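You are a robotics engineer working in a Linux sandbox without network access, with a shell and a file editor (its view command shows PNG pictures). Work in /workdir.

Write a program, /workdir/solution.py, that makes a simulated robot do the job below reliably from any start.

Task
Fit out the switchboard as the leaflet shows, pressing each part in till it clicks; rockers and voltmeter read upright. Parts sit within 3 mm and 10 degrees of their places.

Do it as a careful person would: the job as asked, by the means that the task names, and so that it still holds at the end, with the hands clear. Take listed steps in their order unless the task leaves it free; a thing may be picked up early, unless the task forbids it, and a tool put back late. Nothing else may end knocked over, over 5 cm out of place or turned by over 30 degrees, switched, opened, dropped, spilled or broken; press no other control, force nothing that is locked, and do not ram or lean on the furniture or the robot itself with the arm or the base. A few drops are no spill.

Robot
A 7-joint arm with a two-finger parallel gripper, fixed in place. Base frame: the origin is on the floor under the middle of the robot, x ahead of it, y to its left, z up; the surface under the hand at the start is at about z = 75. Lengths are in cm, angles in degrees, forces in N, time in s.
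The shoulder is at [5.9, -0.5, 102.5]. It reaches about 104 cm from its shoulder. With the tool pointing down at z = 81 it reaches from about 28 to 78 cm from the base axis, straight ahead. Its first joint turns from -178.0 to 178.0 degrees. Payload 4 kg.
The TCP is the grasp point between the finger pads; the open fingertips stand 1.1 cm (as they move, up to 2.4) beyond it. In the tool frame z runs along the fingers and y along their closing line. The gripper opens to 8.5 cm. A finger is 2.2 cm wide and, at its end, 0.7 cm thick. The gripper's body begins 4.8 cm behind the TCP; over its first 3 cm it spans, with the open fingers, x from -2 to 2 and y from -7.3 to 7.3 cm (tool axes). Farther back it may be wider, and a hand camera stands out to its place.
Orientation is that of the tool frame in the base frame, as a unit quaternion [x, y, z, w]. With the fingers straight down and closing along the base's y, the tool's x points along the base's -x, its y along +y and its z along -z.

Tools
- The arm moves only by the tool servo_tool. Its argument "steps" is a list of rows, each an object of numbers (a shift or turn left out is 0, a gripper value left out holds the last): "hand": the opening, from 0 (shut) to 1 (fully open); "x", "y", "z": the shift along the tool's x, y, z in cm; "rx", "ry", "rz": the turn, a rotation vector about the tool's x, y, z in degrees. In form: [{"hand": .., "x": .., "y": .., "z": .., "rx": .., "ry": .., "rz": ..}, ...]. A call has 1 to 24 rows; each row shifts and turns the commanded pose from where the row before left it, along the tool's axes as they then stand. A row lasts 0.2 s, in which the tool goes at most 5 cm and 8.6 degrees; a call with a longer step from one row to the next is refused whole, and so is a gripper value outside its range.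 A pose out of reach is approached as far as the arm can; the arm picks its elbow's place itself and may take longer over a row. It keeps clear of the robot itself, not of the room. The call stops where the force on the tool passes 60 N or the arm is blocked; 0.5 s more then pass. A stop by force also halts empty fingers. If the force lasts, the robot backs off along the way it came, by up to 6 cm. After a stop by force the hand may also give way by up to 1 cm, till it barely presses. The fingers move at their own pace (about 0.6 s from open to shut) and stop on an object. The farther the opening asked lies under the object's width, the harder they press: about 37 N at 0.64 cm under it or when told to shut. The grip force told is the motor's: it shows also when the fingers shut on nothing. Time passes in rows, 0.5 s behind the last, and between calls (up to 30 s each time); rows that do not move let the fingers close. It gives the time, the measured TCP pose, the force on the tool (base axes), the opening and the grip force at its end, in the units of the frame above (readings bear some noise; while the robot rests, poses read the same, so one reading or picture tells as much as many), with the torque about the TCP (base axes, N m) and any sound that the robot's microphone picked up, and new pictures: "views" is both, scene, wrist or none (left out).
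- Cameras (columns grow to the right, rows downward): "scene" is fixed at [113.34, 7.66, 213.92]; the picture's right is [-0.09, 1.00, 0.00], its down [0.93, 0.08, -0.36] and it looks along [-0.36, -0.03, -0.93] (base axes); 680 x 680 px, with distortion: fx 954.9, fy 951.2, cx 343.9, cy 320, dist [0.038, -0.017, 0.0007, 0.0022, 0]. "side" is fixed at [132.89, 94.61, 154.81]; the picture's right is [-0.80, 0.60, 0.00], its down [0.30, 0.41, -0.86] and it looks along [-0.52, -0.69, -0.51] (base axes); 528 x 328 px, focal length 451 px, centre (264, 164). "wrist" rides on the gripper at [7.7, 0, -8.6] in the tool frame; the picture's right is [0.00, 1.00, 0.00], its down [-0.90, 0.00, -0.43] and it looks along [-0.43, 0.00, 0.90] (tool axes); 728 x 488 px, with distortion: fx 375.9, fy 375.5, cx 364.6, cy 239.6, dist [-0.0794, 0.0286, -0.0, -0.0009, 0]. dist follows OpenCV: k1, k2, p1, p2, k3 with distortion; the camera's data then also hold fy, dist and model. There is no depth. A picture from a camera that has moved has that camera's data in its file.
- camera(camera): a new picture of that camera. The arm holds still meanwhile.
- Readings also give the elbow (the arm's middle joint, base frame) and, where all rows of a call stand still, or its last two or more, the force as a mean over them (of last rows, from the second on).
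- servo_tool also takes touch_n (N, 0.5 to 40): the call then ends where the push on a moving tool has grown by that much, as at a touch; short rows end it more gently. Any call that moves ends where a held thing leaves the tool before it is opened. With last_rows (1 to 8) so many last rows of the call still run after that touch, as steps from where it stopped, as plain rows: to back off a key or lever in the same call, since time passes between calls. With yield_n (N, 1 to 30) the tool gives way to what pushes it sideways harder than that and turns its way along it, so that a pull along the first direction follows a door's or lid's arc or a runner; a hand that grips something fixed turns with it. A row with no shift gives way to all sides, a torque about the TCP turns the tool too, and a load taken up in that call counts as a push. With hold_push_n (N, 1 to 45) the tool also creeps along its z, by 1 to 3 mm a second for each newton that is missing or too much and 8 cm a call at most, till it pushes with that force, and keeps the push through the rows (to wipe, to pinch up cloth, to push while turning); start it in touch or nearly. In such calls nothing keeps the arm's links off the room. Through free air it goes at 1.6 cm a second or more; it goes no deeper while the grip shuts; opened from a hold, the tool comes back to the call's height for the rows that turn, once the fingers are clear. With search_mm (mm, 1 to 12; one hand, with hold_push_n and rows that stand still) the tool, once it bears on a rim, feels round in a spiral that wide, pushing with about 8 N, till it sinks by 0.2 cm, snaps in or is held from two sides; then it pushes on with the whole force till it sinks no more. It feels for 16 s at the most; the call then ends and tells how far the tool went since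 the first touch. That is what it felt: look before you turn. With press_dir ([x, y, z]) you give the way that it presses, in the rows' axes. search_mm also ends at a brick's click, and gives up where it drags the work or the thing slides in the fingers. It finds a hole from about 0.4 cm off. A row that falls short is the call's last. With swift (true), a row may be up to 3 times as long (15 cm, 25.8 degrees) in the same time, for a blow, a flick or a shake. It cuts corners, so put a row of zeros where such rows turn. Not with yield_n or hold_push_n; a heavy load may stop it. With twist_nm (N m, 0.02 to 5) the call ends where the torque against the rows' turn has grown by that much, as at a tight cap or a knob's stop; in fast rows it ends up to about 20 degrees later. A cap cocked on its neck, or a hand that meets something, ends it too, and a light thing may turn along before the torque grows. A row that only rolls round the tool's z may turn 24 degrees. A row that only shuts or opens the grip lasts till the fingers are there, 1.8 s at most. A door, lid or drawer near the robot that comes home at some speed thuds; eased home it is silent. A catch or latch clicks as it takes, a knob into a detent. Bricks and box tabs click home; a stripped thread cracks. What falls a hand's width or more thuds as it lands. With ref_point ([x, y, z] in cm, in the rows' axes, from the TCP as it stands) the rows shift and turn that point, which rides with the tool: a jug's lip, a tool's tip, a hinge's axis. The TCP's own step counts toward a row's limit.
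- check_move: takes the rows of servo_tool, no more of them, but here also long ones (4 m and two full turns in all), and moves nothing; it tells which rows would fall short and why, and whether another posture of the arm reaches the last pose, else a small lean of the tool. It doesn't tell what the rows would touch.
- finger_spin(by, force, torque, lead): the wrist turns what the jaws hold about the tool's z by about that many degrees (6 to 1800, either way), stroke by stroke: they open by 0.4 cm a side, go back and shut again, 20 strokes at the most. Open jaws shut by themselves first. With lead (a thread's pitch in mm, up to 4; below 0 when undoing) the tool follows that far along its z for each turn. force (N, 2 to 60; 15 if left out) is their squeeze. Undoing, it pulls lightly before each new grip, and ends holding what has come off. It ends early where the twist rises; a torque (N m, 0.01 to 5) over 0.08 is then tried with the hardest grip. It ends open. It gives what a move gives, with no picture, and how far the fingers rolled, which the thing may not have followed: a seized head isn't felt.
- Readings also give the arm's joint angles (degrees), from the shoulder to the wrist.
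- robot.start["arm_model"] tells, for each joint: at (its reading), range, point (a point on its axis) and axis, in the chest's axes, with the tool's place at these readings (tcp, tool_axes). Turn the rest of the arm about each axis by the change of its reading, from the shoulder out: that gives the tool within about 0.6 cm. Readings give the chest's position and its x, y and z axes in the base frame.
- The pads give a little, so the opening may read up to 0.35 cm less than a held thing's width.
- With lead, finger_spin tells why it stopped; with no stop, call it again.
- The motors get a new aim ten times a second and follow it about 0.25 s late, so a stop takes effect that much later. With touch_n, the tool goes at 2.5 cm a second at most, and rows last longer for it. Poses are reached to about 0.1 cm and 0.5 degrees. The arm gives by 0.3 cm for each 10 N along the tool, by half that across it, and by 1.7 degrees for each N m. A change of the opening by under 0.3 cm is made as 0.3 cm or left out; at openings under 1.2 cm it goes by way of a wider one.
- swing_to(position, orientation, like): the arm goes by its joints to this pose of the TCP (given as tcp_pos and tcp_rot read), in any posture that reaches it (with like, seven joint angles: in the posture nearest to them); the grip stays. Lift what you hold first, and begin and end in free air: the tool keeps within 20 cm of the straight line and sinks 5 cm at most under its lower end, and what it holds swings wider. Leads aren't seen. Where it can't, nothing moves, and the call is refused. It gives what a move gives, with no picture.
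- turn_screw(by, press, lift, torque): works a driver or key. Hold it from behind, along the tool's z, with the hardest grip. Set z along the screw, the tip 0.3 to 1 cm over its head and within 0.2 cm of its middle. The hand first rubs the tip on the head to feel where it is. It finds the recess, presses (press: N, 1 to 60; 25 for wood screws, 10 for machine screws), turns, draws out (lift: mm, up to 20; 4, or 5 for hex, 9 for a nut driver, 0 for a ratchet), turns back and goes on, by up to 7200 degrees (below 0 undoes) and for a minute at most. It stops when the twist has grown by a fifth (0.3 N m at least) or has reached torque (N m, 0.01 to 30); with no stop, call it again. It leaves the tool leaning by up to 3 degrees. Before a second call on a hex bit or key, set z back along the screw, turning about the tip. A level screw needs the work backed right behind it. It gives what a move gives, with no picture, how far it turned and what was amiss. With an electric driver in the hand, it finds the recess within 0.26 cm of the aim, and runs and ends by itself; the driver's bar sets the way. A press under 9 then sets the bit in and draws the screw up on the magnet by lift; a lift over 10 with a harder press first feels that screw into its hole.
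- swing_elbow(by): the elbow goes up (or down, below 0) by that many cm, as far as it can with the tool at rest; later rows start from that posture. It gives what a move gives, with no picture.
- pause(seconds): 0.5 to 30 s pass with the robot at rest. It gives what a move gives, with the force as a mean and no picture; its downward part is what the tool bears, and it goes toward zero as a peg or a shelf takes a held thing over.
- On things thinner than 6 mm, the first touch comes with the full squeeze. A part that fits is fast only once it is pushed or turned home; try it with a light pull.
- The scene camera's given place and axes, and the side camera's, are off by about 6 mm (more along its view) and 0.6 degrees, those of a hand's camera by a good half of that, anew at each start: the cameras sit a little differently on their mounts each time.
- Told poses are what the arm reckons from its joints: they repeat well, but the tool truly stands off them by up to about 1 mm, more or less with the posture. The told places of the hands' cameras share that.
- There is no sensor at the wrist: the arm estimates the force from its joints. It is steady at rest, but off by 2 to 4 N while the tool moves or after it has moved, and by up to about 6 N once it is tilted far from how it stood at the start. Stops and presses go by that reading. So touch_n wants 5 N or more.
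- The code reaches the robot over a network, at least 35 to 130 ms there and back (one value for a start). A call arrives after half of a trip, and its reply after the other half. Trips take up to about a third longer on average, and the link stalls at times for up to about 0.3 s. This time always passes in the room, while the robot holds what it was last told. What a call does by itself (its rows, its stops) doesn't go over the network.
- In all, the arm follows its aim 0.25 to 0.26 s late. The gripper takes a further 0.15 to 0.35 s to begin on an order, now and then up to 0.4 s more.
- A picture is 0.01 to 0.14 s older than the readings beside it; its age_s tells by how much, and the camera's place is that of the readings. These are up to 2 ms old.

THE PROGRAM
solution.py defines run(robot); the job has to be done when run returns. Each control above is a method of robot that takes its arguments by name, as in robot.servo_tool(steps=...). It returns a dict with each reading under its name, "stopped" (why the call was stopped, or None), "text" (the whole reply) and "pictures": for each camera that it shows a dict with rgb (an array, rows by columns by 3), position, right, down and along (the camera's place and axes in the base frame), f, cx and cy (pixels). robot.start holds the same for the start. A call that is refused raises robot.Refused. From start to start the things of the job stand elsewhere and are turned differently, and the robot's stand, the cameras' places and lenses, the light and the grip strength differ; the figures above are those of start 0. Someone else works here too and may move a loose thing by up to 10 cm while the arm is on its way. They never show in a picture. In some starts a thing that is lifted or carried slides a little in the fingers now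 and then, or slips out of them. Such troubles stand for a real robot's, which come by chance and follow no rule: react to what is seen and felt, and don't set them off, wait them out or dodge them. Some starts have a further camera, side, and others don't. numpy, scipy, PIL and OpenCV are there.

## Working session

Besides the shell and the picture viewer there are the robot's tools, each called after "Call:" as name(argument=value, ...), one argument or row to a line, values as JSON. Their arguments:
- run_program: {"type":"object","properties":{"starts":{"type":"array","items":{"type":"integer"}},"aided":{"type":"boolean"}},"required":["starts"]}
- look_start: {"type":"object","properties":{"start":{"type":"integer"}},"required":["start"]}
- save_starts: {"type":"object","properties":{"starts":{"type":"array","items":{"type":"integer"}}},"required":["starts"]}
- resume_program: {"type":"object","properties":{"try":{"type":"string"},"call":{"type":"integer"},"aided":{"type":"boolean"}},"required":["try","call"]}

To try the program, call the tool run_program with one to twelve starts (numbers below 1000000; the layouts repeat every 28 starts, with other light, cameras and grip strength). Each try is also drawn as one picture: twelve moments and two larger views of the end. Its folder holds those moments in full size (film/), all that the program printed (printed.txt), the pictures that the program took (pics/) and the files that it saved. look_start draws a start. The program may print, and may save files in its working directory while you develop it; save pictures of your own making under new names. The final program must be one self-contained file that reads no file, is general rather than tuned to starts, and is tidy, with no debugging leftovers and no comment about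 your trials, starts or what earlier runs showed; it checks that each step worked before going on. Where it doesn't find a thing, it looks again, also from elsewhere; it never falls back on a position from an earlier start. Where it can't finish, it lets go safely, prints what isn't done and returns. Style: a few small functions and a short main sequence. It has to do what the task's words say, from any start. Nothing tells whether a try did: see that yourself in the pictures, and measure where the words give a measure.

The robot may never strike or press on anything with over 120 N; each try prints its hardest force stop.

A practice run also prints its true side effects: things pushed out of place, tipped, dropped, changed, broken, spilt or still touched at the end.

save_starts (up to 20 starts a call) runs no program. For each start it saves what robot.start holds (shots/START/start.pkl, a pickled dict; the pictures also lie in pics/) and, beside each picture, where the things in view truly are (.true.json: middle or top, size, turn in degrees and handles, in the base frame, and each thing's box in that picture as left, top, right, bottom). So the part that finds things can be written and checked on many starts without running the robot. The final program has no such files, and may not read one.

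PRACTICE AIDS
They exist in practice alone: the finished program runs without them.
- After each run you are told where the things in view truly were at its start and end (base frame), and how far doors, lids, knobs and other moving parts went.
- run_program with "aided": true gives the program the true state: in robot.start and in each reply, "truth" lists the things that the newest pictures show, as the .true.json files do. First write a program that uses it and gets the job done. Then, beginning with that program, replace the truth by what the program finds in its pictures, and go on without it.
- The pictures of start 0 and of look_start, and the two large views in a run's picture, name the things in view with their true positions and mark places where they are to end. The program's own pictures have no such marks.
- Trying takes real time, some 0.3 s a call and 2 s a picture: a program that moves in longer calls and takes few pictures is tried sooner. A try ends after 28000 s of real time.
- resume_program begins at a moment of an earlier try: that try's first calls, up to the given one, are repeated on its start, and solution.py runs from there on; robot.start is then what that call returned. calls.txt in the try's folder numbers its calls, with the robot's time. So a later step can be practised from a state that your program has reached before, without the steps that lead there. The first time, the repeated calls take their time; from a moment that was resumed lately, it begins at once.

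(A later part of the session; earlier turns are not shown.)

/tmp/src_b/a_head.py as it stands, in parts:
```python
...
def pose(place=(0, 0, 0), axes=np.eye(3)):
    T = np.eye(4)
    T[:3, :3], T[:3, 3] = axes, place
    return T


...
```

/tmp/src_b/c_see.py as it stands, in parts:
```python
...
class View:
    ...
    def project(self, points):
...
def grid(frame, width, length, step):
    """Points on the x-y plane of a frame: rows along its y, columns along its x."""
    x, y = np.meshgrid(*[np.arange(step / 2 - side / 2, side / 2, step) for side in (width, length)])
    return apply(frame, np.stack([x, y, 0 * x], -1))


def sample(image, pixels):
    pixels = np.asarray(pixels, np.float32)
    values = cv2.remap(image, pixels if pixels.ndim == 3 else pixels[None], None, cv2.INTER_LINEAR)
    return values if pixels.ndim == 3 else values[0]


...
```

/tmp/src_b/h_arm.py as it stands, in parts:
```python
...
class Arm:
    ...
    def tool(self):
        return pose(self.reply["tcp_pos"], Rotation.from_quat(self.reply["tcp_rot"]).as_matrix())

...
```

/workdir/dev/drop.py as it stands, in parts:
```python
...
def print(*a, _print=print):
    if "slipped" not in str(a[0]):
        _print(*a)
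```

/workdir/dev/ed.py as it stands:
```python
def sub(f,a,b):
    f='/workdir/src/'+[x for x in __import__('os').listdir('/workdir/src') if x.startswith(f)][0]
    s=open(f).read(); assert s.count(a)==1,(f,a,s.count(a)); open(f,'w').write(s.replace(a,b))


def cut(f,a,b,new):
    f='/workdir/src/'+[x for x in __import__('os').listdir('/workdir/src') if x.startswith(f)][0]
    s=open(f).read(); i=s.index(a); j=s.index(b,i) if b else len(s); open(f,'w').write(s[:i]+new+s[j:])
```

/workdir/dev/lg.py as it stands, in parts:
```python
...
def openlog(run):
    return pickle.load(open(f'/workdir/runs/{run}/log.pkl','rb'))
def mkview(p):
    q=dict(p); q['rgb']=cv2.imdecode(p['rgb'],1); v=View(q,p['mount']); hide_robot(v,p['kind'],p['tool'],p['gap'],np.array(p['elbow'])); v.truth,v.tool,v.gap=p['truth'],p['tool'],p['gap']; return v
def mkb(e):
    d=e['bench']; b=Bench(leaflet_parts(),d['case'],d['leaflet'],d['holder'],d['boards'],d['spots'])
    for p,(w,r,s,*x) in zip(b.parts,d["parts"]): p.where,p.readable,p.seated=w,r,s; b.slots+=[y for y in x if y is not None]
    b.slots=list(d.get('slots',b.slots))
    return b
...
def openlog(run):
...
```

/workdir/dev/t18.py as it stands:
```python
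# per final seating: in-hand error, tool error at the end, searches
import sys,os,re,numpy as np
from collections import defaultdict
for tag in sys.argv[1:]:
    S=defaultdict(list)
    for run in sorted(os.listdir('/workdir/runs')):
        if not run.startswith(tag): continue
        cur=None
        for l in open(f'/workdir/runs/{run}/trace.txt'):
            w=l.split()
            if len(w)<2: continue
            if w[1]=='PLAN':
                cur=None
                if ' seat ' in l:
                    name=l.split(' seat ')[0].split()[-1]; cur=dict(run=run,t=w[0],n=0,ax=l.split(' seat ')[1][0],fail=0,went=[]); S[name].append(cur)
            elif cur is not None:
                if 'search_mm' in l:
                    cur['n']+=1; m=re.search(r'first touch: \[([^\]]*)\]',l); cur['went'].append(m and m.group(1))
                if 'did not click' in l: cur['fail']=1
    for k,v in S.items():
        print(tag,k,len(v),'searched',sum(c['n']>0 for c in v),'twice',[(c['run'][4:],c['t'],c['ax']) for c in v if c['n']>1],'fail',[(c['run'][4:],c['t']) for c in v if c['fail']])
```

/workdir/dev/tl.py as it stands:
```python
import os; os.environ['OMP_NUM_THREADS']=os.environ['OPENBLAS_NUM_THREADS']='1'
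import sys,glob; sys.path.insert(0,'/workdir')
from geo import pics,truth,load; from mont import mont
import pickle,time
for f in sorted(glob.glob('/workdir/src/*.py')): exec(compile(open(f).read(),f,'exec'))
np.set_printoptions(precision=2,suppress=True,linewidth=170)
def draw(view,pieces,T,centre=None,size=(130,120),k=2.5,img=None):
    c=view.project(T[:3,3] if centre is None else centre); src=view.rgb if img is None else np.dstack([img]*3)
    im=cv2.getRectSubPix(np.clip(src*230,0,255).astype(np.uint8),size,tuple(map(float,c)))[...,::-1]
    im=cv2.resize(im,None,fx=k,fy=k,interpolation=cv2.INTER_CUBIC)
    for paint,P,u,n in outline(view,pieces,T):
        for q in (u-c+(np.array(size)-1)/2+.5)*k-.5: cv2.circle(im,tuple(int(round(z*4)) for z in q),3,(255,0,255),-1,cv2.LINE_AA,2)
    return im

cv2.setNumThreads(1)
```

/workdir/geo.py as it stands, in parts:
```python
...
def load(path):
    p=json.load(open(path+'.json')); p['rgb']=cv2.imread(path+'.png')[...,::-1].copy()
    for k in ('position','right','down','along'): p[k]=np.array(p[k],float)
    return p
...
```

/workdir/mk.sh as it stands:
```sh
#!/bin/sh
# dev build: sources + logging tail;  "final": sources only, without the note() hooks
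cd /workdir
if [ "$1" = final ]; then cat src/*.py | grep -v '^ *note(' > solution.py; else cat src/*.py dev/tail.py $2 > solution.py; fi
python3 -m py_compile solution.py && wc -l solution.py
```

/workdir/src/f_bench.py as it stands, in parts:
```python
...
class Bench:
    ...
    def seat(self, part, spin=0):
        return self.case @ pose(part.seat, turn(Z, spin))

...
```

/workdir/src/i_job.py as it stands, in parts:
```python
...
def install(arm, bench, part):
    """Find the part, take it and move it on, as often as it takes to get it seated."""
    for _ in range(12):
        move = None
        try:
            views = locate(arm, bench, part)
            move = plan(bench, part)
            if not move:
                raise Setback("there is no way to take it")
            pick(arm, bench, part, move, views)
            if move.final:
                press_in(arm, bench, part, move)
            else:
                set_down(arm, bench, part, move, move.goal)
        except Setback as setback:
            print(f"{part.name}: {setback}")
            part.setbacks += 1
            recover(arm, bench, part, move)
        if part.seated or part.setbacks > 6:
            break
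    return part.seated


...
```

```bash
cd /workdir; for r in 103 104 106 108; do echo == $r; awk '$2!~/^#/ {l[++n]=substr($0,1,190)} END{for(i=1;i<=n;i++) if(l[i]~/SETBACK/){for(j=i-4;j<=i+7;j++) print l[j]; print "--"}}' runs/025_start$r/trace.txt; done; python3 dev/t18.py 025
```

```text
== 103
 167.8 update 17 cap size 22 cpu 0.6 seen ?
 167.8 PLAN 18 cap seat Y w3.3+1.5 tilt 0>0 readable True tip [ 0.   -0.    0.18] pick [ 65.98 -14.37  79.28] place [75.23  4.5  82.73] cpu 2.5
 174.6 hover 19 sup 0.85 ?
 174.6 refit 20 ?
 178.4 SETBACK cap <run_path>.Setback: the grip is 0.0 cm wide
 187.2 update 21 cap size 22 cpu 1.2 seen ?
 192.0 update 22 cap size 22 cpu 0.4 seen ?
 192.0 PLAN 23 cap seat Y w3.3+1.5 tilt 0>0 readable True tip [ 0.   -0.    0.18] pick [ 59.43 -21.87  79.28] place [75.23  4.5  82.73] cpu 2.0
 198.7 hover 24 sup 0.84 ?
 198.7 refit 25 ?
 206.4 carried 26 sup 0.76 case 0.74 ?
 222.7 update 27 green rocker size 22 cpu 0.6 seen ?
--
 622.1 update 87 red breaker size 22 cpu 0.0 seen ?
 622.1 PLAN 88 red breaker seat Y w2.0+1.5 tilt 0>0 readable True tip [-0.   0.   0.8] pick [57.03 45.43 80.58] place [62.02  4.73 82.23] cpu 0.2
 626.5 hover 89 sup 0.78 ?
 626.5 refit 90 ?
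 634.2 SETBACK red breaker <run_path>.Setback: it slipped out
 644.0 update 91 red breaker size 22 cpu 0.9 seen ?
 648.1 update 92 red breaker size 22 cpu 0.8 seen ?
 648.1 PLAN 93 red breaker seat X w0.7+1.5 tilt 0>0 readable True tip [0.  0.  0.8] pick [61.62 35.61 80.6 ] place [62.02  4.73 82.25] cpu 0.2
 653.9 hover 94 sup 0.66 ?
 653.9 refit 95 ?
 663.9 carried 96 sup 0.68 case 0.76 ?
 680.2 update 97 blue breaker size 22 cpu 0.0 seen ?
--
== 104
  54.5 update 2 voltmeter size 22 cpu 2.6 seen ?
  54.5 PLAN 3 voltmeter seat X w3.7+1.5 tilt 0>0 readable True tip [0.   0.   0.42] pick [ 57.99 -25.99  80.39] place [55.16 -1.36 81.73] cpu 1.7
  62.2 hover 4 sup 0.66 ?
  62.2 refit 5 ?
  69.2 SETBACK voltmeter <run_path>.Setback: it slipped out
  77.1 update 6 voltmeter size 22 cpu 3.8 seen ?
  84.0 update 7 voltmeter size 22 cpu 3.9 seen ?
  84.0 PLAN 8 voltmeter mat X w3.7+1.5 tilt 27>53 readable False tip [ 0.14 -0.24  0.42] pick [ 60.33 -24.08  79.6 ] place [ 60.28 -25.16  79.48] cpu 1.5
  94.0 hover 9 sup 0.45 ?
  94.0 refit 10 ?
 106.0 carried 11 sup 0.83 case 0.00 ?
 122.6 update 12 voltmeter size 22 cpu 4.3 seen ?
--
== 106
 633.5 update 92 red breaker size 22 cpu 0.1 seen ?
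 633.5 PLAN 93 red breaker seat Y w2.0+1.5 tilt 0>0 readable True tip [-0.   0.   0.8] pick [ 54.98 -31.71  80.58] place [ 40.03 -53.14  82.23] cpu 0.2
 638.3 hover 94 sup 0.84 ?
 638.3 refit 95 ?
 645.5 SETBACK red breaker <run_path>.Setback: it slipped out
 652.7 update 96 red breaker size 22 cpu 1.9 seen ?
 658.4 update 97 red breaker size 22 cpu 1.0 seen ?
 658.4 PLAN 98 red breaker mat Y w2.0+0.8 tilt 0>0 readable False tip [-0.21  0.    0.65] pick [ 52.34 -36.89  77.57] place [ 59.39 -34.93  78.47] cpu 5.0
 672.6 hover 99 sup 0.69 ?
 672.6 refit 100 ?
 679.2 carried 101 sup 0.65 case 0.83 ?
 692.3 update 102 red breaker size 22 cpu 0.8 seen ?
--
== 108
 100.4 update 7 outlet size 22 cpu 0.7 seen ?
 100.4 PLAN 8 outlet mat X w3.7+1.5 tilt 34>45 readable True tip [-0.01  0.03 -0.12] pick [ 63.61 -14.46  78.68] place [ 67.09 -16.04  78.27] cpu 5.2
 114.0 hover 9 sup 0.71 ?
 114.0 refit 10 ?
 120.0 SETBACK outlet <run_path>.Setback: it slipped out
 133.8 update 11 outlet size 22 cpu 2.1 seen ?
 139.0 update 12 outlet size 22 cpu 2.2 seen ?
 139.0 PLAN 13 outlet mat Y w3.7+0.8 tilt 24>53 readable True tip [ 0.02 -0.01  0.02] pick [ 57.55 -16.32  78.96] place [ 66.57 -16.11  78.18] cpu 4.3
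 151.4 hover 14 sup 0.75 ?
 151.4 refit 15 ?
 161.0 carried 16 sup 0.18 case 0.90 ?
 170.2 update 17 outlet size 22 cpu 1.9 seen ?
--
025 voltmeter 11 searched 2 twice [] fail []
025 outlet 10 searched 2 twice [] fail []
025 cap 11 searched 0 twice [] fail []
025 rocker 50 searched 10 twice [] fail []
025 breaker 52 searched 15 twice [] fail []
025 cover 10 searched 2 twice [] fail []
```

View /workdir/runs/025_start106/film.png

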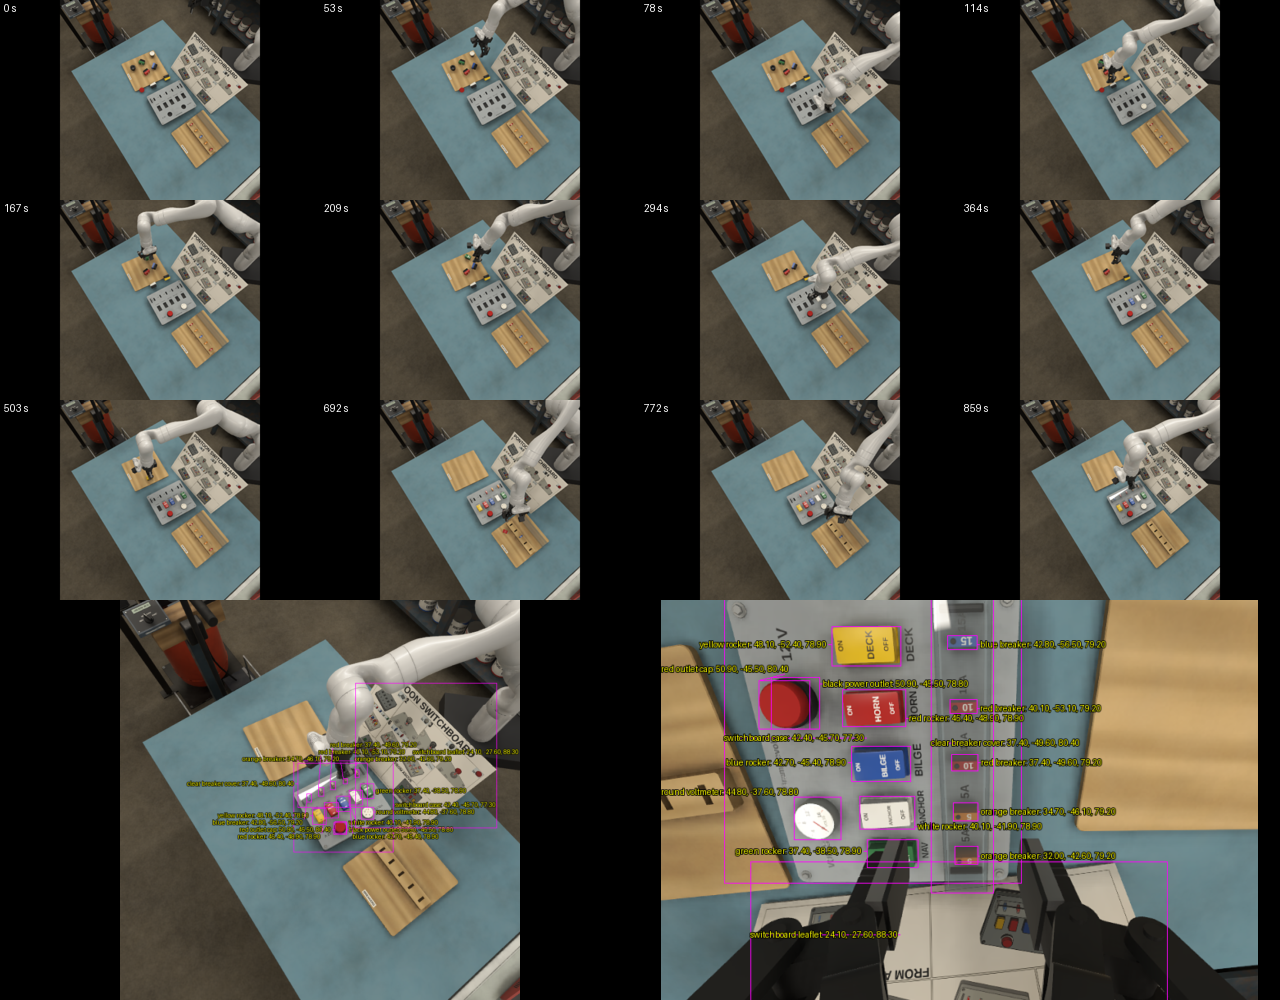

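```bash
cd /workdir; cat > /tmp/a.py <<'E'
import pickle,os,numpy as np
for r in sorted(os.listdir('runs')):
    f=f'runs/{r}/log.pkl'
    if not os.path.exists(f) or r[:3]<'014': continue
    try: L,P=pickle.load(open(f,'rb'))
    except Exception as e: print(r,e); continue
    d={}
    for p in P:
        for t in p['truth']:
            if any(k in t['name'] for k in ('board',)): d.setdefault(t['name'],[]).append(t['centre'])
    m={k:round(float(np.ptp(np.array(v),axis=0).max()),1) for k,v in d.items()}
    if any(x>0.4 for x in m.values()): print(r,m)
print('done')
E
python3 /tmp/a.py; grep -h SETBACK runs/01[458]*/trace.txt runs/025*/trace.txt | grep -v slipped | sed 's/<run_path>.Setback//' | awk '{$1="";print}' | sort | uniq -c | sort -rn
```

```text
done
      8  SETBACK voltmeter : it has moved
      8  SETBACK cover : there is no way to take it
      7  SETBACK red breaker : there is no way to take it
      6  SETBACK voltmeter : it was not found
      5  SETBACK cover : it did not click
      3  SETBACK cap : the grip is 0.0 cm wide
      1  SETBACK white rocker : it has moved
      1  SETBACK voltmeter : it did not click
      1  SETBACK outlet : it has moved
      1  SETBACK green rocker : it has moved
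```

```bash
cd /workdir; cat > /tmp/e.py <<'E'
exec(open('/workdir/dev/ed.py').read())
sub('i_','''        except Setback as setback:
            print(f"{part.name}: {setback}")''','''        except (Setback, arm.robot.Refused) as setback:
            print(f"{part.name}: {setback}")''')
sub('i_','''    except Setback as setback:
        print(setback)''','''    except (Setback, robot.Refused) as setback:
        print(setback)''')
E
python3 /tmp/e.py; ./mk.sh
```

```text
1746 solution.py
```

Call:
run_program(
  starts=[110,111,112,113,114,115,116,117,118,119,120,121],
)

```text
start 110: the program ran to its end; ended at 733 s after 448 calls; force stops 0; side effects: none; picture: runs/026_start110/film.png
truly, at the start (base frame, cm): switchboard case middle [56.6, -44.4, 77.3], turned 145.0 degrees; round voltmeter middle [24.4, -65.9, 77.4], turned 34.0 degrees; black power outlet middle [41.4, -58.6, 77.4], turned -172.0 degrees; red outlet cap middle [28.3, -55.4, 76.8], turned -36.0 degrees; green rocker middle [24.4, -48.3, 77.1], turned -3.0 degrees; white rocker middle [44.4, -65.9, 76.7], turned -48.0 degrees; blue rocker middle [32.8, -39.9, 76.2], turned 23.0 degrees; red rocker middle [34.1, -50.4, 77.1], turned 28.0 degrees; yellow rocker middle [18.7, -57.1, 77.1], turned 21.0 degrees; orange breaker middle [71.4, -15.2, 77.5], turned 44.0 degrees; orange breaker middle [65.1, -21.3, 77.5], turned 44.0 degrees; red breaker middle [61.9, -24.4, 77.5], turned 44.0 degrees; red breaker middle [74.6, -12.2, 77.5], turned 44.0 degrees; blue breaker middle [68.3, -18.3, 77.5], turned 44.0 degrees; clear breaker cover middle [63.5, -11.8, 77.3], turned -124.0 degrees; switchboard leaflet middle [31.1, -20.5, 88.3], turned 45.0 degrees
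truly, at the end (base frame, cm): switchboard case middle [56.6, -44.4, 77.3], turned 145.0 degrees; round voltmeter middle [56.7, -52.9, 78.8], turned 146.0 degrees; black power outlet middle [48.6, -47.1, 78.8], turned -169.0 degrees; red outlet cap middle [48.6, -47.1, 80.4], turned -24.0 degrees; green rocker middle [63.5, -49.9, 78.9], turned 145.0 degrees; white rocker middle [59.9, -47.3, 78.9], turned 145.0 degrees; blue rocker middle [56.3, -44.8, 78.9], turned 145.0 degrees; red rocker middle [52.7, -42.2, 78.9], turned 145.0 degrees; yellow rocker middle [49.2, -39.7, 78.9], turned 145.0 degrees; orange breaker middle [67.4, -44.3, 79.2], turned 145.0 degrees; orange breaker middle [63.9, -41.8, 79.2], turned 145.0 degrees; red breaker middle [60.3, -39.2, 79.2], turned 145.0 degrees; red breaker middle [56.7, -36.7, 79.2], turned 145.0 degrees; blue breaker middle [53.1, -34.1, 79.2], turned 145.0 degrees; clear breaker cover middle [60.3, -39.2, 80.4], turned 145.0 degrees; breaker board middle [68.2, -18.3, 76.2], turned 44.0 degrees
All parts are fitted.
t 733.1 pics 91

start 111: the program ran to its end; ended at 728 s after 465 calls; force stops 0; side effects: none; picture: runs/026_start111/film.png
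truly, at the start (base frame, cm): switchboard case middle [60.0, -8.1, 77.3], turned 91.0 degrees; round voltmeter middle [51.4, -33.6, 77.4], turned -8.0 degrees; black power outlet middle [71.4, -28.7, 77.4], turned 131.0 degrees; red outlet cap middle [45.3, -21.7, 76.0], turned -69.0 degrees; green rocker middle [50.0, -29.0, 77.5], turned 90.0 degrees; white rocker middle [59.5, -37.4, 77.1], turned 121.0 degrees; blue rocker middle [44.1, -29.6, 76.6], turned -176.0 degrees; red rocker middle [59.2, -25.7, 77.1], turned -99.0 degrees; yellow rocker middle [49.4, -39.3, 77.1], turned 10.0 degrees; orange breaker middle [57.9, 25.4, 77.5], turned 90.0 degrees; orange breaker middle [57.9, 16.6, 77.5], turned 90.0 degrees; red breaker middle [57.9, 12.2, 77.5], turned 90.0 degrees; red breaker middle [57.9, 29.8, 77.5], turned 90.0 degrees; blue breaker middle [57.9, 21.0, 77.5], turned 90.0 degrees; clear breaker cover middle [70.3, 7.8, 76.9], turned -179.0 degrees; breaker board middle [57.9, 21.0, 76.2], turned 90.0 degrees
truly, at the end (base frame, cm): switchboard case middle [60.1, -8.1, 77.3], turned 91.0 degrees; round voltmeter middle [53.3, -13.2, 78.8], turned 90.0 degrees; black power outlet middle [53.2, -3.2, 78.8], turned 149.0 degrees; red outlet cap middle [53.2, -3.2, 80.4], turned -47.0 degrees; green rocker middle [59.8, -16.9, 78.9], turned 91.0 degrees; white rocker middle [59.7, -12.5, 78.9], turned 91.0 degrees; blue rocker middle [59.7, -8.1, 78.9], turned 91.0 degrees; red rocker middle [59.6, -3.7, 78.9], turned 91.0 degrees; yellow rocker middle [59.6, 0.7, 78.9], turned 91.0 degrees; orange breaker middle [66.6, -16.9, 79.2], turned 91.0 degrees; orange breaker middle [66.5, -12.5, 79.2], turned 91.0 degrees; red breaker middle [66.4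, -3.7, 79.2], turned 91.0 degrees; red breaker middle [66.5, -8.1, 79.2], turned 91.0 degrees; blue breaker middle [66.4, 0.7, 79.2], turned 91.0 degrees; clear breaker cover middle [66.5, -8.1, 80.4], turned 91.0 degrees; rocker board middle [58.5, -36.0, 75.4], turned 90.0 degrees
cap: it has moved
All parts are fitted.
t 728.4 pics 100

start 112: the program ran to its end; ended at 627 s after 394 calls; force stops 0; side effects: none; picture: runs/026_start112/film.png
truly, at the start (base frame, cm): switchboard case middle [63.0, 2.5, 77.3], turned -7.0 degrees; round voltmeter middle [61.1, -27.0, 77.4], turned -101.0 degrees; black power outlet middle [59.6, -34.7, 77.4], turned -148.0 degrees; red outlet cap middle [69.7, -18.0, 76.8], turned -98.0 degrees; green rocker middle [52.4, -24.8, 77.1], turned -107.0 degrees; white rocker middle [50.9, -30.2, 77.1], turned 79.0 degrees; blue rocker middle [51.7, -13.9, 76.8], turned 110.0 degrees; red rocker middle [61.9, -19.2, 77.1], turned -153.0 degrees; yellow rocker middle [47.4, -35.1, 77.1], turned 88.0 degrees; orange breaker middle [57.3, 34.8, 77.5], turned 90.0 degrees; orange breaker middle [57.3, 26.0, 77.5], turned 90.0 degrees; red breaker middle [57.3, 21.6, 77.5], turned 90.0 degrees; red breaker middle [57.3, 39.2, 77.5], turned 90.0 degrees; blue breaker middle [57.3, 30.4, 77.5], turned 90.0 degrees; clear breaker cover middle [48.8, 30.4, 77.3], turned 90.0 degrees; rocker board middle [59.3, -27.8, 75.4], turned 86.0 degrees
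truly, at the end (base frame, cm): switchboard case middle [63.0, 2.5, 77.3], turned -7.0 degrees; round voltmeter middle [58.9, 9.8, 78.8], turned -9.0 degrees; black power outlet middle [68.8, 8.6, 78.8], turned -112.0 degrees; red outlet cap middle [68.8, 8.6, 80.4], turned -77.0 degrees; green rocker middle [54.3, 3.9, 78.9], turned -7.0 degrees; white rocker middle [58.7, 3.4, 78.9], turned -6.0 degrees; blue rocker middle [63.0, 2.9, 78.9], turned -7.0 degrees; red rocker middle [67.4, 2.3, 78.9], turned -7.0 degrees; yellow rocker middle [71.8, 1.8, 78.9], turned -6.0 degrees; orange breaker middle [53.5, -2.8, 79.2], turned -7.0 degrees; orange breaker middle [57.8, -3.3, 79.2], turned -7.0 degrees; red breaker middle [66.6, -4.4, 79.2], turned -7.0 degrees; red breaker middle [62.2, -3.9, 79.2], turned -8.0 degrees; blue breaker middle [71.0, -5.0, 79.2], turned -7.0 degrees; clear breaker cover middle [62.2, -3.9, 80.4], turned -7.0 degrees; rocker board middle [59.2, -27.8, 75.4], turned 86.0 degrees
All parts are fitted.
t 626.5 pics 83

start 113: the program ran to its end; ended at 751 s after 481 calls; force stops 0; side effects: none; picture: runs/026_start113/film.png
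truly, at the start (base frame, cm): switchboard case middle [59.0, -12.6, 77.3], turned 170.0 degrees; round voltmeter middle [45.7, -49.8, 77.4], turned 90.0 degrees; black power outlet middle [59.2, -37.1, 77.4], turned -5.0 degrees; red outlet cap middle [52.2, -40.6, 76.8], turned -143.0 degrees; green rocker middle [49.7, -29.8, 77.1], turned 67.0 degrees; white rocker middle [56.2, -46.4, 77.1], turned 176.0 degrees; blue rocker middle [60.8, -49.1, 77.1], turned -11.0 degrees; red rocker middle [72.8, -32.0, 76.6], turned 0.0 degrees; yellow rocker middle [63.4, -29.6, 77.1], turned -108.0 degrees; orange breaker middle [58.5, 20.4, 77.5], turned 90.0 degrees; orange breaker middle [58.5, 11.6, 77.5], turned 90.0 degrees; red breaker middle [58.5, 7.2, 77.5], turned 90.0 degrees; red breaker middle [58.5, 24.8, 77.5], turned 90.0 degrees; blue breaker middle [58.5, 16.0, 77.5], turned 90.0 degrees; clear breaker cover middle [46.2, 22.6, 77.3], turned -75.0 degrees; breaker board middle [58.5, 16.0, 76.2], turned 90.0 degrees
truly, at the end (base frame, cm): switchboard case middle [59.0, -12.6, 77.3], turned 170.0 degrees; round voltmeter middle [62.7, -20.2, 78.8], turned 169.0 degrees; black power outlet middle [52.9, -18.4, 78.8], turned 14.0 degrees; red outlet cap middle [52.9, -18.4, 80.4], turned -127.0 degrees; green rocker middle [67.6, -14.6, 78.9], turned 169.0 degrees; white rocker middle [63.3, -13.8, 78.9], turned 170.0 degrees; blue rocker middle [58.9, -13.0, 78.9], turned 170.0 degrees; red rocker middle [54.6, -12.2, 78.9], turned 170.0 degrees; yellow rocker middle [50.3, -11.4, 78.9], turned 169.0 degrees; orange breaker middle [68.8, -7.9, 79.2], turned 170.0 degrees; orange breaker middle [64.5, -7.1, 79.2], turned 170.0 degrees; red breaker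 middle [60.2, -6.3, 79.2], turned 170.0 degrees; red breaker middle [55.8, -5.5, 79.2], turned 169.0 degrees; blue breaker middle [51.5, -4.7, 79.2], turned 170.0 degrees; clear breaker cover middle [60.2, -6.3, 80.4], turned 170.0 degrees; breaker board middle [58.4, 16.0, 76.2], turned 90.0 degrees
white rocker: it could not be set down there
All parts are fitted.
t 751.0 pics 100

start 114: the program ran to its end; ended at 708 s after 467 calls; force stops 0; side effects: none; picture: runs/026_start114/film.png
truly, at the start (base frame, cm): switchboard case middle [50.7, -53.1, 77.3], turned 45.0 degrees; round voltmeter middle [16.4, -68.3, 77.4], turned -173.0 degrees; black power outlet middle [30.7, -70.1, 77.4], turned 54.0 degrees; red outlet cap middle [40.1, -71.3, 76.8], turned 138.0 degrees; green rocker middle [25.1, -60.4, 77.1], turned 46.0 degrees; white rocker middle [21.7, -75.8, 77.1], turned 116.0 degrees; blue rocker middle [19.7, -62.4, 77.1], turned -123.0 degrees; red rocker middle [34.3, -62.3, 77.1], turned 1.0 degrees; yellow rocker middle [28.5, -51.0, 76.6], turned 74.0 degrees; orange breaker middle [69.7, -26.4, 77.5], turned 46.0 degrees; orange breaker middle [63.5, -32.7, 77.5], turned 46.0 degrees; red breaker middle [60.5, -35.8, 77.5], turned 46.0 degrees; red breaker middle [72.8, -23.2, 77.5], turned 46.0 degrees; blue breaker middle [66.6, -29.5, 77.5], turned 46.0 degrees; clear breaker cover middle [61.0, -17.3, 77.3], turned -102.0 degrees; switchboard leaflet middle [25.8, -32.0, 88.3], turned 45.0 degrees
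truly, at the end (base frame, cm): switchboard case middle [50.7, -53.1, 77.3], turned 45.0 degrees; round voltmeter middle [42.4, -51.9, 78.8], turned 46.0 degrees; black power outlet middle [49.4, -44.7, 78.8], turned 88.0 degrees; red outlet cap middle [49.4, -44.7, 80.4], turned 155.0 degrees; green rocker middle [44.2, -59.1, 78.9], turned 46.0 degrees; white rocker middle [47.3, -55.9, 78.9], turned 45.0 degrees; blue rocker middle [50.4, -52.8, 78.9], turned 45.0 degrees; red rocker middle [53.5, -49.7, 78.9], turned 45.0 degrees; yellow rocker middle [56.6, -46.6, 78.9], turned 45.0 degrees; orange breaker middle [52.2, -60.7, 79.2], turned 45.0 degrees; orange breaker middle [49.1, -63.8, 79.2], turned 45.0 degrees; red breaker middle [55.3, -57.6, 79.2], turned 45.0 degrees; red breaker middle [58.4, -54.5, 79.2], turned 46.0 degrees; blue breaker middle [61.5, -51.3, 79.2], turned 46.0 degrees; clear breaker cover middle [55.3, -57.6, 80.4], turned -135.0 degrees; rocker board middle [28.6, -69.7, 75.4], turned 46.0 degrees
green rocker: it has moved
All parts are fitted.
t 707.7 pics 100

start 115: the program ran to its end; ended at 614 s after 392 calls; force stops 0; side effects: none; picture: runs/026_start115/film.png
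truly, at the start (base frame, cm): switchboard case middle [51.6, -48.5, 77.3], turned 45.0 degrees; round voltmeter middle [26.2, -62.9, 77.4], turned 45.0 degrees; black power outlet middle [19.6, -54.7, 77.4], turned 114.0 degrees; red outlet cap middle [31.1, -55.4, 76.8], turned -35.0 degrees; green rocker middle [25.5, -52.3, 77.5], turned 45.0 degrees; white rocker middle [21.2, -67.9, 77.5], turned 45.0 degrees; blue rocker middle [29.1, -43.2, 76.2], turned -176.0 degrees; red rocker middle [38.2, -61.8, 77.1], turned 178.0 degrees; yellow rocker middle [16.9, -61.7, 77.1], turned -178.0 degrees; orange breaker middle [68.3, -19.3, 77.5], turned 45.0 degrees; orange breaker middle [62.1, -25.5, 77.5], turned 45.0 degrees; red breaker middle [58.9, -28.6, 77.5], turned 45.0 degrees; red breaker middle [71.5, -16.2, 77.5], turned 45.0 degrees; blue breaker middle [65.2, -22.4, 77.5], turned 45.0 degrees; clear breaker cover middle [59.2, -16.3, 77.3], turned 45.0 degrees; switchboard leaflet middle [24.0, -28.1, 88.3], turned 46.0 degrees
truly, at the end (base frame, cm): switchboard case middle [51.7, -48.6, 77.3], turned 45.0 degrees; round voltmeter middle [43.3, -47.3, 78.8], turned 45.0 degrees; black power outlet middle [50.3, -40.2, 78.8], turned 141.0 degrees; red outlet cap middle [50.3, -40.2, 80.4], turned -12.0 degrees; green rocker middle [45.2, -54.5, 78.9], turned 45.0 degrees; white rocker middle [48.3, -51.4, 78.9], turned 45.0 degrees; blue rocker middle [51.4, -48.3, 78.9], turned 45.0 degrees; red rocker middle [54.5, -45.2, 78.9], turned 45.0 degrees; yellow rocker middle [57.6, -42.0, 78.9], turned 46.0 degrees; orange breaker middle [50.0, -59.3, 79.2], turned 45.0 degrees; orange breaker middle [53.1, -56.2, 79.2], turned 45.0 degrees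; red breaker middle [56.2, -53.1, 79.2], turned 46.0 degrees; red breaker middle [59.3, -49.9, 79.2], turned 46.0 degrees; blue breaker middle [62.4, -46.8, 79.2], turned 45.0 degrees; clear breaker cover middle [56.2, -53.1, 80.4], turned -135.0 degrees; rocker board middle [26.5, -63.3, 75.4], turned 45.0 degrees
All parts are fitted.
t 613.6 pics 83

start 116: the program ran to its end; ended at 630 s after 405 calls; force stops 0; side effects: none; picture: runs/026_start116/film.png
truly, at the start (base frame, cm): switchboard case middle [61.0, -2.5, 77.3], turned 90.0 degrees; round voltmeter middle [58.0, -31.0, 77.4], turned 90.0 degrees; black power outlet middle [63.5, -21.4, 77.4], turned 89.0 degrees; red outlet cap middle [69.9, -19.2, 76.8], turned -150.0 degrees; green rocker middle [50.0, -24.0, 77.5], turned 90.0 degrees; white rocker middle [58.8, -25.4, 77.1], turned -5.0 degrees; blue rocker middle [69.6, -25.3, 77.1], turned 72.0 degrees; red rocker middle [47.2, -15.0, 76.2], turned 163.0 degrees; yellow rocker middle [59.6, -37.7, 77.1], turned 133.0 degrees; orange breaker middle [58.1, 29.2, 77.5], turned 90.0 degrees; orange breaker middle [58.2, 20.4, 77.5], turned 90.0 degrees; red breaker middle [58.2, 16.0, 77.5], turned 90.0 degrees; red breaker middle [58.1, 33.6, 77.5], turned 90.0 degrees; blue breaker middle [58.2, 24.8, 77.5], turned 90.0 degrees; clear breaker cover middle [52.2, 24.7, 77.3], turned 95.0 degrees; rocker board middle [58.5, -31.0, 75.4], turned 90.0 degrees
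truly, at the end (base frame, cm): switchboard case middle [61.0, -2.5, 77.3], turned 90.0 degrees; round voltmeter middle [54.2, -7.5, 78.8], turned 90.0 degrees; black power outlet middle [54.2, 2.5, 78.8], turned 103.0 degrees; red outlet cap middle [54.2, 2.5, 80.4], turned -104.0 degrees; green rocker middle [60.6, -11.3, 78.9], turned 90.0 degrees; white rocker middle [60.6, -6.9, 78.9], turned 90.0 degrees; blue rocker middle [60.6, -2.5, 78.9], turned 90.0 degrees; red rocker middle [60.6, 1.9, 78.9], turned 90.0 degrees; yellow rocker middle [60.6, 6.3, 78.9], turned 90.0 degrees; orange breaker middle [67.4, -6.9, 79.2], turned 90.0 degrees; orange breaker middle [67.4, -11.3, 79.2], turned 90.0 degrees; red breaker middle [67.4, -2.5, 79.2], turned 90.0 degrees; red breaker middle [67.4, 1.9, 79.2], turned 90.0 degrees; blue breaker middle [67.4, 6.3, 79.2], turned 90.0 degrees; clear breaker cover middle [67.4, -2.5, 80.4], turned -90.0 degrees; breaker board middle [58.1, 24.8, 76.2], turned 90.0 degrees
All parts are fitted.
t 630.0 pics 86

start 117: the program ran to its end; ended at 773 s after 485 calls; force stops 0; side effects: none; picture: runs/026_start117/film.png
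truly, at the start (base frame, cm): switchboard case middle [49.5, -51.8, 77.3], turned -33.0 degrees; round voltmeter middle [7.9, -61.9, 76.7], turned 69.0 degrees; black power outlet middle [26.7, -75.5, 77.4], turned 48.0 degrees; red outlet cap middle [41.1, -68.4, 76.8], turned 120.0 degrees; green rocker middle [24.8, -48.6, 76.5], turned 97.0 degrees; white rocker middle [34.7, -66.0, 77.1], turned -131.0 degrees; blue rocker middle [21.5, -63.9, 77.1], turned -22.0 degrees; red rocker middle [33.8, -58.6, 76.8], turned 21.0 degrees; yellow rocker middle [19.3, -71.2, 77.1], turned 73.0 degrees; orange breaker middle [66.3, -22.9, 77.5], turned 45.0 degrees; orange breaker middle [60.1, -29.1, 77.5], turned 45.0 degrees; red breaker middle [56.9, -32.2, 77.5], turned 45.0 degrees; red breaker middle [69.5, -19.9, 77.5], turned 45.0 degrees; blue breaker middle [63.2, -26.0, 77.5], turned 45.0 degrees; clear breaker cover middle [60.5, -17.1, 77.3], turned -125.0 degrees; switchboard leaflet middle [26.6, -25.1, 88.3], turned 45.0 degrees
truly, at the end (base frame, cm): switchboard case middle [49.5, -51.8, 77.3], turned -33.0 degrees; round voltmeter middle [49.0, -43.4, 78.8], turned -23.0 degrees; black power outlet middle [57.4, -48.8, 78.8], turned 72.0 degrees; red outlet cap middle [57.4, -48.8, 80.4], turned 134.0 degrees; green rocker middle [42.3, -46.7, 78.9], turned -33.0 degrees; white rocker middle [46.0, -49.1, 78.9], turned -33.0 degrees; blue rocker middle [49.7, -51.5, 78.9], turned -33.0 degrees; red rocker middle [53.4, -53.9, 78.9], turned -33.0 degrees; yellow rocker middle [57.1, -56.3, 78.9], turned -33.0 degrees; orange breaker middle [38.6, -52.4, 79.2], turned -33.0 degrees; orange breaker middle [42.3, -54.8, 79.2], turned -33.0 degrees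; red breaker middle [46.0, -57.2, 79.2], turned -33.0 degrees; red breaker middle [49.7, -59.6, 79.2], turned -33.0 degrees; blue breaker middle [53.4, -62.0, 79.2], turned -33.0 degrees; clear breaker cover middle [46.0, -57.2, 80.4], turned 147.0 degrees; rocker board middle [24.2, -67.8, 75.4], turned 48.0 degrees
cap: it slipped out
blue rocker: it slipped out
All parts are fitted.
t 772.8 pics 101

start 118: the program ran to its end; ended at 768 s after 461 calls; force stops 0; side effects: none; picture: runs/026_start118/film.png
truly, at the start (base frame, cm): switchboard case middle [61.8, 8.3, 77.3], turned 87.0 degrees; round voltmeter middle [56.7, -7.3, 76.7], turned 52.0 degrees; black power outlet middle [63.6, -6.9, 76.7], turned -157.0 degrees; red outlet cap middle [65.8, -14.7, 76.8], turned 9.0 degrees; green rocker middle [51.1, -7.7, 76.6], turned 86.0 degrees; white rocker middle [58.9, -26.4, 77.1], turned 108.0 degrees; blue rocker middle [52.0, -20.7, 77.1], turned 167.0 degrees; red rocker middle [44.5, -17.7, 76.6], turned -180.0 degrees; yellow rocker middle [52.1, -30.6, 77.1], turned -55.0 degrees; orange breaker middle [58.5, 40.4, 77.5], turned 90.0 degrees; orange breaker middle [58.5, 31.6, 77.5], turned 90.0 degrees; red breaker middle [58.5, 27.2, 77.5], turned 90.0 degrees; red breaker middle [58.5, 44.8, 77.5], turned 90.0 degrees; blue breaker middle [58.5, 36.0, 77.5], turned 90.0 degrees; clear breaker cover middle [46.0, 38.4, 77.1], turned 89.0 degrees; switchboard leaflet middle [32.4, 12.2, 88.3], turned 93.0 degrees
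truly, at the end (base frame, cm): switchboard case middle [61.8, 8.3, 77.3], turned 87.0 degrees; round voltmeter middle [54.8, 3.7, 78.8], turned 92.0 degrees; black power outlet middle [55.3, 13.7, 78.8], turned -169.0 degrees; red outlet cap middle [55.3, 13.7, 80.4], turned 39.0 degrees; green rocker middle [61.0, -0.4, 78.9], turned 87.0 degrees; white rocker middle [61.2, 4.0, 78.9], turned 87.0 degrees; blue rocker middle [61.4, 8.4, 78.9], turned 87.0 degrees; red rocker middle [61.6, 12.7, 78.9], turned 87.0 degrees; yellow rocker middle [61.9, 17.1, 78.9], turned 87.0 degrees; orange breaker middle [67.8, -0.8, 79.2], turned 87.0 degrees; orange breaker middle [68.0, 3.6, 79.2], turned 87.0 degrees; red breaker middle [68.2, 8.0, 79.2], turned 87.0 degrees; red breaker middle [68.4, 12.4, 79.2], turned 87.0 degrees; blue breaker middle [68.7, 16.8, 79.2], turned 87.0 degrees; clear breaker cover middle [68.2, 8.0, 80.4], turned 87.0 degrees; breaker board middle [58.5, 35.8, 76.2], turned 90.0 degrees
All parts are fitted.
t 767.5 pics 98

start 119: the program ran to its end; ended at 595 s after 399 calls; force stops 0; side effects: none; picture: runs/026_start119/film.png
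truly, at the start (base frame, cm): switchboard case middle [63.0, -7.7, 77.3], turned 88.0 degrees; round voltmeter middle [66.4, -24.7, 77.4], turned -156.0 degrees; black power outlet middle [49.0, -40.5, 77.4], turned -27.0 degrees; red outlet cap middle [72.4, -24.9, 76.8], turned 133.0 degrees; green rocker middle [48.6, -26.0, 77.1], turned 5.0 degrees; white rocker middle [55.5, -42.1, 77.1], turned 43.0 degrees; blue rocker middle [51.2, -35.1, 77.5], turned 88.0 degrees; red rocker middle [59.7, -25.5, 77.1], turned -146.0 degrees; yellow rocker middle [57.8, -33.5, 77.1], turned 5.0 degrees; orange breaker middle [58.1, 23.3, 77.5], turned 90.0 degrees; orange breaker middle [58.1, 14.5, 77.5], turned 90.0 degrees; red breaker middle [58.1, 10.1, 77.5], turned 90.0 degrees; red breaker middle [58.1, 27.7, 77.5], turned 90.0 degrees; blue breaker middle [58.1, 18.9, 77.5], turned 90.0 degrees; clear breaker cover middle [49.9, 26.5, 77.3], turned 75.0 degrees; switchboard leaflet middle [31.9, -8.7, 88.3], turned 88.0 degrees
truly, at the end (base frame, cm): switchboard case middle [63.0, -7.7, 77.3], turned 88.0 degrees; round voltmeter middle [56.0, -12.5, 78.8], turned 88.0 degrees; black power outlet middle [56.4, -2.5, 78.8], turned 24.0 degrees; red outlet cap middle [56.4, -2.5, 80.4], turned 160.0 degrees; green rocker middle [62.3, -16.5, 78.9], turned 88.0 degrees; white rocker middle [62.4, -12.1, 78.9], turned 88.0 degrees; blue rocker middle [62.6, -7.7, 78.9], turned 88.0 degrees; red rocker middle [62.8, -3.3, 78.9], turned 88.0 degrees; yellow rocker middle [62.9, 1.1, 78.9], turned 88.0 degrees; orange breaker middle [69.2, -12.3, 79.2], turned 88.0 degrees; orange breaker middle [69.1, -16.7, 79.2], turned 88.0 degrees; red breaker middle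 [69.4, -7.9, 79.2], turned 88.0 degrees; red breaker middle [69.5, -3.6, 79.2], turned 88.0 degrees; blue breaker middle [69.7, 0.8, 79.2], turned 87.0 degrees; clear breaker cover middle [69.4, -7.9, 80.4], turned -92.0 degrees; rocker board middle [59.7, -35.4, 75.4], turned 88.0 degrees
All parts are fitted.
t 594.9 pics 87

start 120: the program ran to its end; ended at 659 s after 416 calls; force stops 0; side effects: none; picture: runs/026_start120/film.png
truly, at the start (base frame, cm): switchboard case middle [63.0, 3.4, 77.3], turned -180.0 degrees; round voltmeter middle [58.5, -25.1, 77.4], turned -68.0 degrees; black power outlet middle [70.4, -21.4, 77.4], turned 88.0 degrees; red outlet cap middle [51.8, -26.0, 76.8], turned -156.0 degrees; green rocker middle [46.1, -17.8, 77.1], turned 131.0 degrees; white rocker middle [56.2, -34.0, 77.5], turned 86.0 degrees; blue rocker middle [45.5, -10.6, 76.2], turned 162.0 degrees; red rocker middle [64.6, -15.8, 77.1], turned 14.0 degrees; yellow rocker middle [56.3, -17.1, 77.1], turned 13.0 degrees; orange breaker middle [57.3, 35.5, 77.5], turned 88.0 degrees; orange breaker middle [57.0, 26.8, 77.5], turned 88.0 degrees; red breaker middle [56.9, 22.4, 77.5], turned 88.0 degrees; red breaker middle [57.4, 39.9, 77.5], turned 88.0 degrees; blue breaker middle [57.1, 31.1, 77.5], turned 88.0 degrees; clear breaker cover middle [45.0, 39.1, 77.3], turned -118.0 degrees; switchboard leaflet middle [31.5, 2.5, 88.3], turned 90.0 degrees
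truly, at the end (base frame, cm): switchboard case middle [63.0, 3.4, 77.3], turned -180.0 degrees; round voltmeter middle [68.0, -3.4, 78.8], turned -179.0 degrees; black power outlet middle [58.0, -3.4, 78.8], turned 113.0 degrees; red outlet cap middle [58.0, -3.4, 80.4], turned -126.0 degrees; green rocker middle [71.8, 3.1, 78.9], turned -180.0 degrees; white rocker middle [67.4, 3.0, 78.9], turned -179.0 degrees; blue rocker middle [63.0, 3.0, 78.9], turned -179.0 degrees; red rocker middle [58.6, 3.0, 78.9], turned -180.0 degrees; yellow rocker middle [54.2, 3.0, 78.9], turned -180.0 degrees; orange breaker middle [71.7, 9.9, 79.2], turned -180.0 degrees; orange breaker middle [67.3, 9.8, 79.2], turned -180.0 degrees; red breaker middle [62.9, 9.8, 79.2], turned -179.0 degrees; red breaker middle [58.5, 9.8, 79.2], turned -180.0 degrees; blue breaker middle [54.1, 9.8, 79.2], turned -180.0 degrees; clear breaker cover middle [62.9, 9.8, 80.4], turned -180.0 degrees; breaker board middle [57.1, 31.1, 76.2], turned 88.0 degrees
All parts are fitted.
t 659.1 pics 86

start 121: the program ran to its end; ended at 671 s after 435 calls; force stops 0; side effects: none; picture: runs/026_start121/film.png
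truly, at the start (base frame, cm): switchboard case middle [60.8, 4.8, 77.3], turned 90.0 degrees; round voltmeter middle [58.0, -26.0, 77.4], turned 90.0 degrees; black power outlet middle [52.6, -10.9, 76.7], turned 1.0 degrees; red outlet cap middle [52.6, -25.8, 76.8], turned -152.0 degrees; green rocker middle [50.0, -19.0, 77.5], turned 90.0 degrees; white rocker middle [60.6, -19.4, 77.1], turned -160.0 degrees; blue rocker middle [46.6, -26.1, 77.1], turned 93.0 degrees; red rocker middle [69.9, -15.6, 77.1], turned -20.0 degrees; yellow rocker middle [46.1, -33.6, 77.1], turned -124.0 degrees; orange breaker middle [58.5, 35.4, 77.5], turned 90.0 degrees; orange breaker middle [58.5, 26.6, 77.5], turned 90.0 degrees; red breaker middle [58.5, 22.2, 77.5], turned 90.0 degrees; red breaker middle [58.5, 39.8, 77.5], turned 90.0 degrees; blue breaker middle [58.5, 31.0, 77.5], turned 90.0 degrees; clear breaker cover middle [44.7, 26.9, 76.9], turned 93.0 degrees; switchboard leaflet middle [31.1, -7.4, 88.3], turned 89.0 degrees
truly, at the end (base frame, cm): switchboard case middle [60.8, 4.8, 77.3], turned 90.0 degrees; round voltmeter middle [54.0, -0.2, 78.8], turned 93.0 degrees; black power outlet middle [54.0, 9.8, 78.8], turned 16.0 degrees; red outlet cap middle [54.0, 9.8, 80.4], turned -105.0 degrees; green rocker middle [60.4, -4.0, 78.9], turned 90.0 degrees; white rocker middle [60.4, 0.4, 78.9], turned 90.0 degrees; blue rocker middle [60.4, 4.8, 78.9], turned 90.0 degrees; red rocker middle [60.4, 9.2, 78.9], turned 90.0 degrees; yellow rocker middle [60.4, 13.6, 78.9], turned 90.0 degrees; orange breaker middle [67.2, -4.0, 79.2], turned 90.0 degrees; orange breaker middle [67.2, 0.4, 79.2], turned 90.0 degrees; red breaker middle [67.2, 4.8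, 79.2], turned 90.0 degrees; red breaker middle [67.2, 9.2, 79.2], turned 90.0 degrees; blue breaker middle [67.2, 13.6, 79.2], turned 90.0 degrees; clear breaker cover middle [67.2, 4.8, 80.4], turned 90.0 degrees; breaker board middle [58.4, 30.9, 76.2], turned 90.0 degrees
All parts are fitted.
t 670.9 pics 96
```

```bash
cd /workdir; awk '/outlet/{exit} $1>40 {print substr($0,1,200)}' runs/026_start117/trace.txt | grep -vE "servo_tool n=(12|14|1[0-9]) " | tail -42; cat > /tmp/a.py <<'E'
exec(open('/workdir/dev/lg.py').read())
rows=[]
for run in ('026_start117','026_start118','025_start106'):
    L,P=openlog(run)
    ks=[k for k,e in enumerate(L) if e['part']==0 and e['tag']=='refit']; k=ks[-1]
    e=L[k]; b=mkb(e); part=b.parts[0]; views=[mkview(P[i]) for i in e['views']]
    c=L[k+1]; vc=mkview(P[c['views'][0]]); Tc=vc.tool@inv(c['hold'])
    nxt=[mkview(P[i]) for f in L[k+2:] if f['tag']=='carried' for i in f['views']]
    seat=b.seat(part); vs=min(nxt,key=lambda v: norm(v.project(seat[:3,3])-[364,200]))
    ims=[]
    for v,T in [(v,part.where) for v in views]+[(vc,Tc),(vs,seat)]:
        pts=grid(T@pose([0,0,1.22]),4.4,4.4,4.4/280)[::-1]
        im=(sample(v.rgb,v.project(pts))[...,::-1]*230).clip(0,255).astype(np.uint8).copy()
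        cv2.circle(im,(140,140),int(1.75*280/4.4),(255,0,255),1); 
        for r in (1.45,0): cv2.circle(im,(int(140+r*63.6*math.cos(math.radians(225))),int(140-r*63.6*math.sin(math.radians(225)))),2,(0,200,0),-1)
        ims.append(im)
    rows.append(np.hstack(ims))
cv2.imwrite('/tmp/m.png',np.vstack(rows))
E
python3 /tmp/a.py
```

```text
(no output)
```

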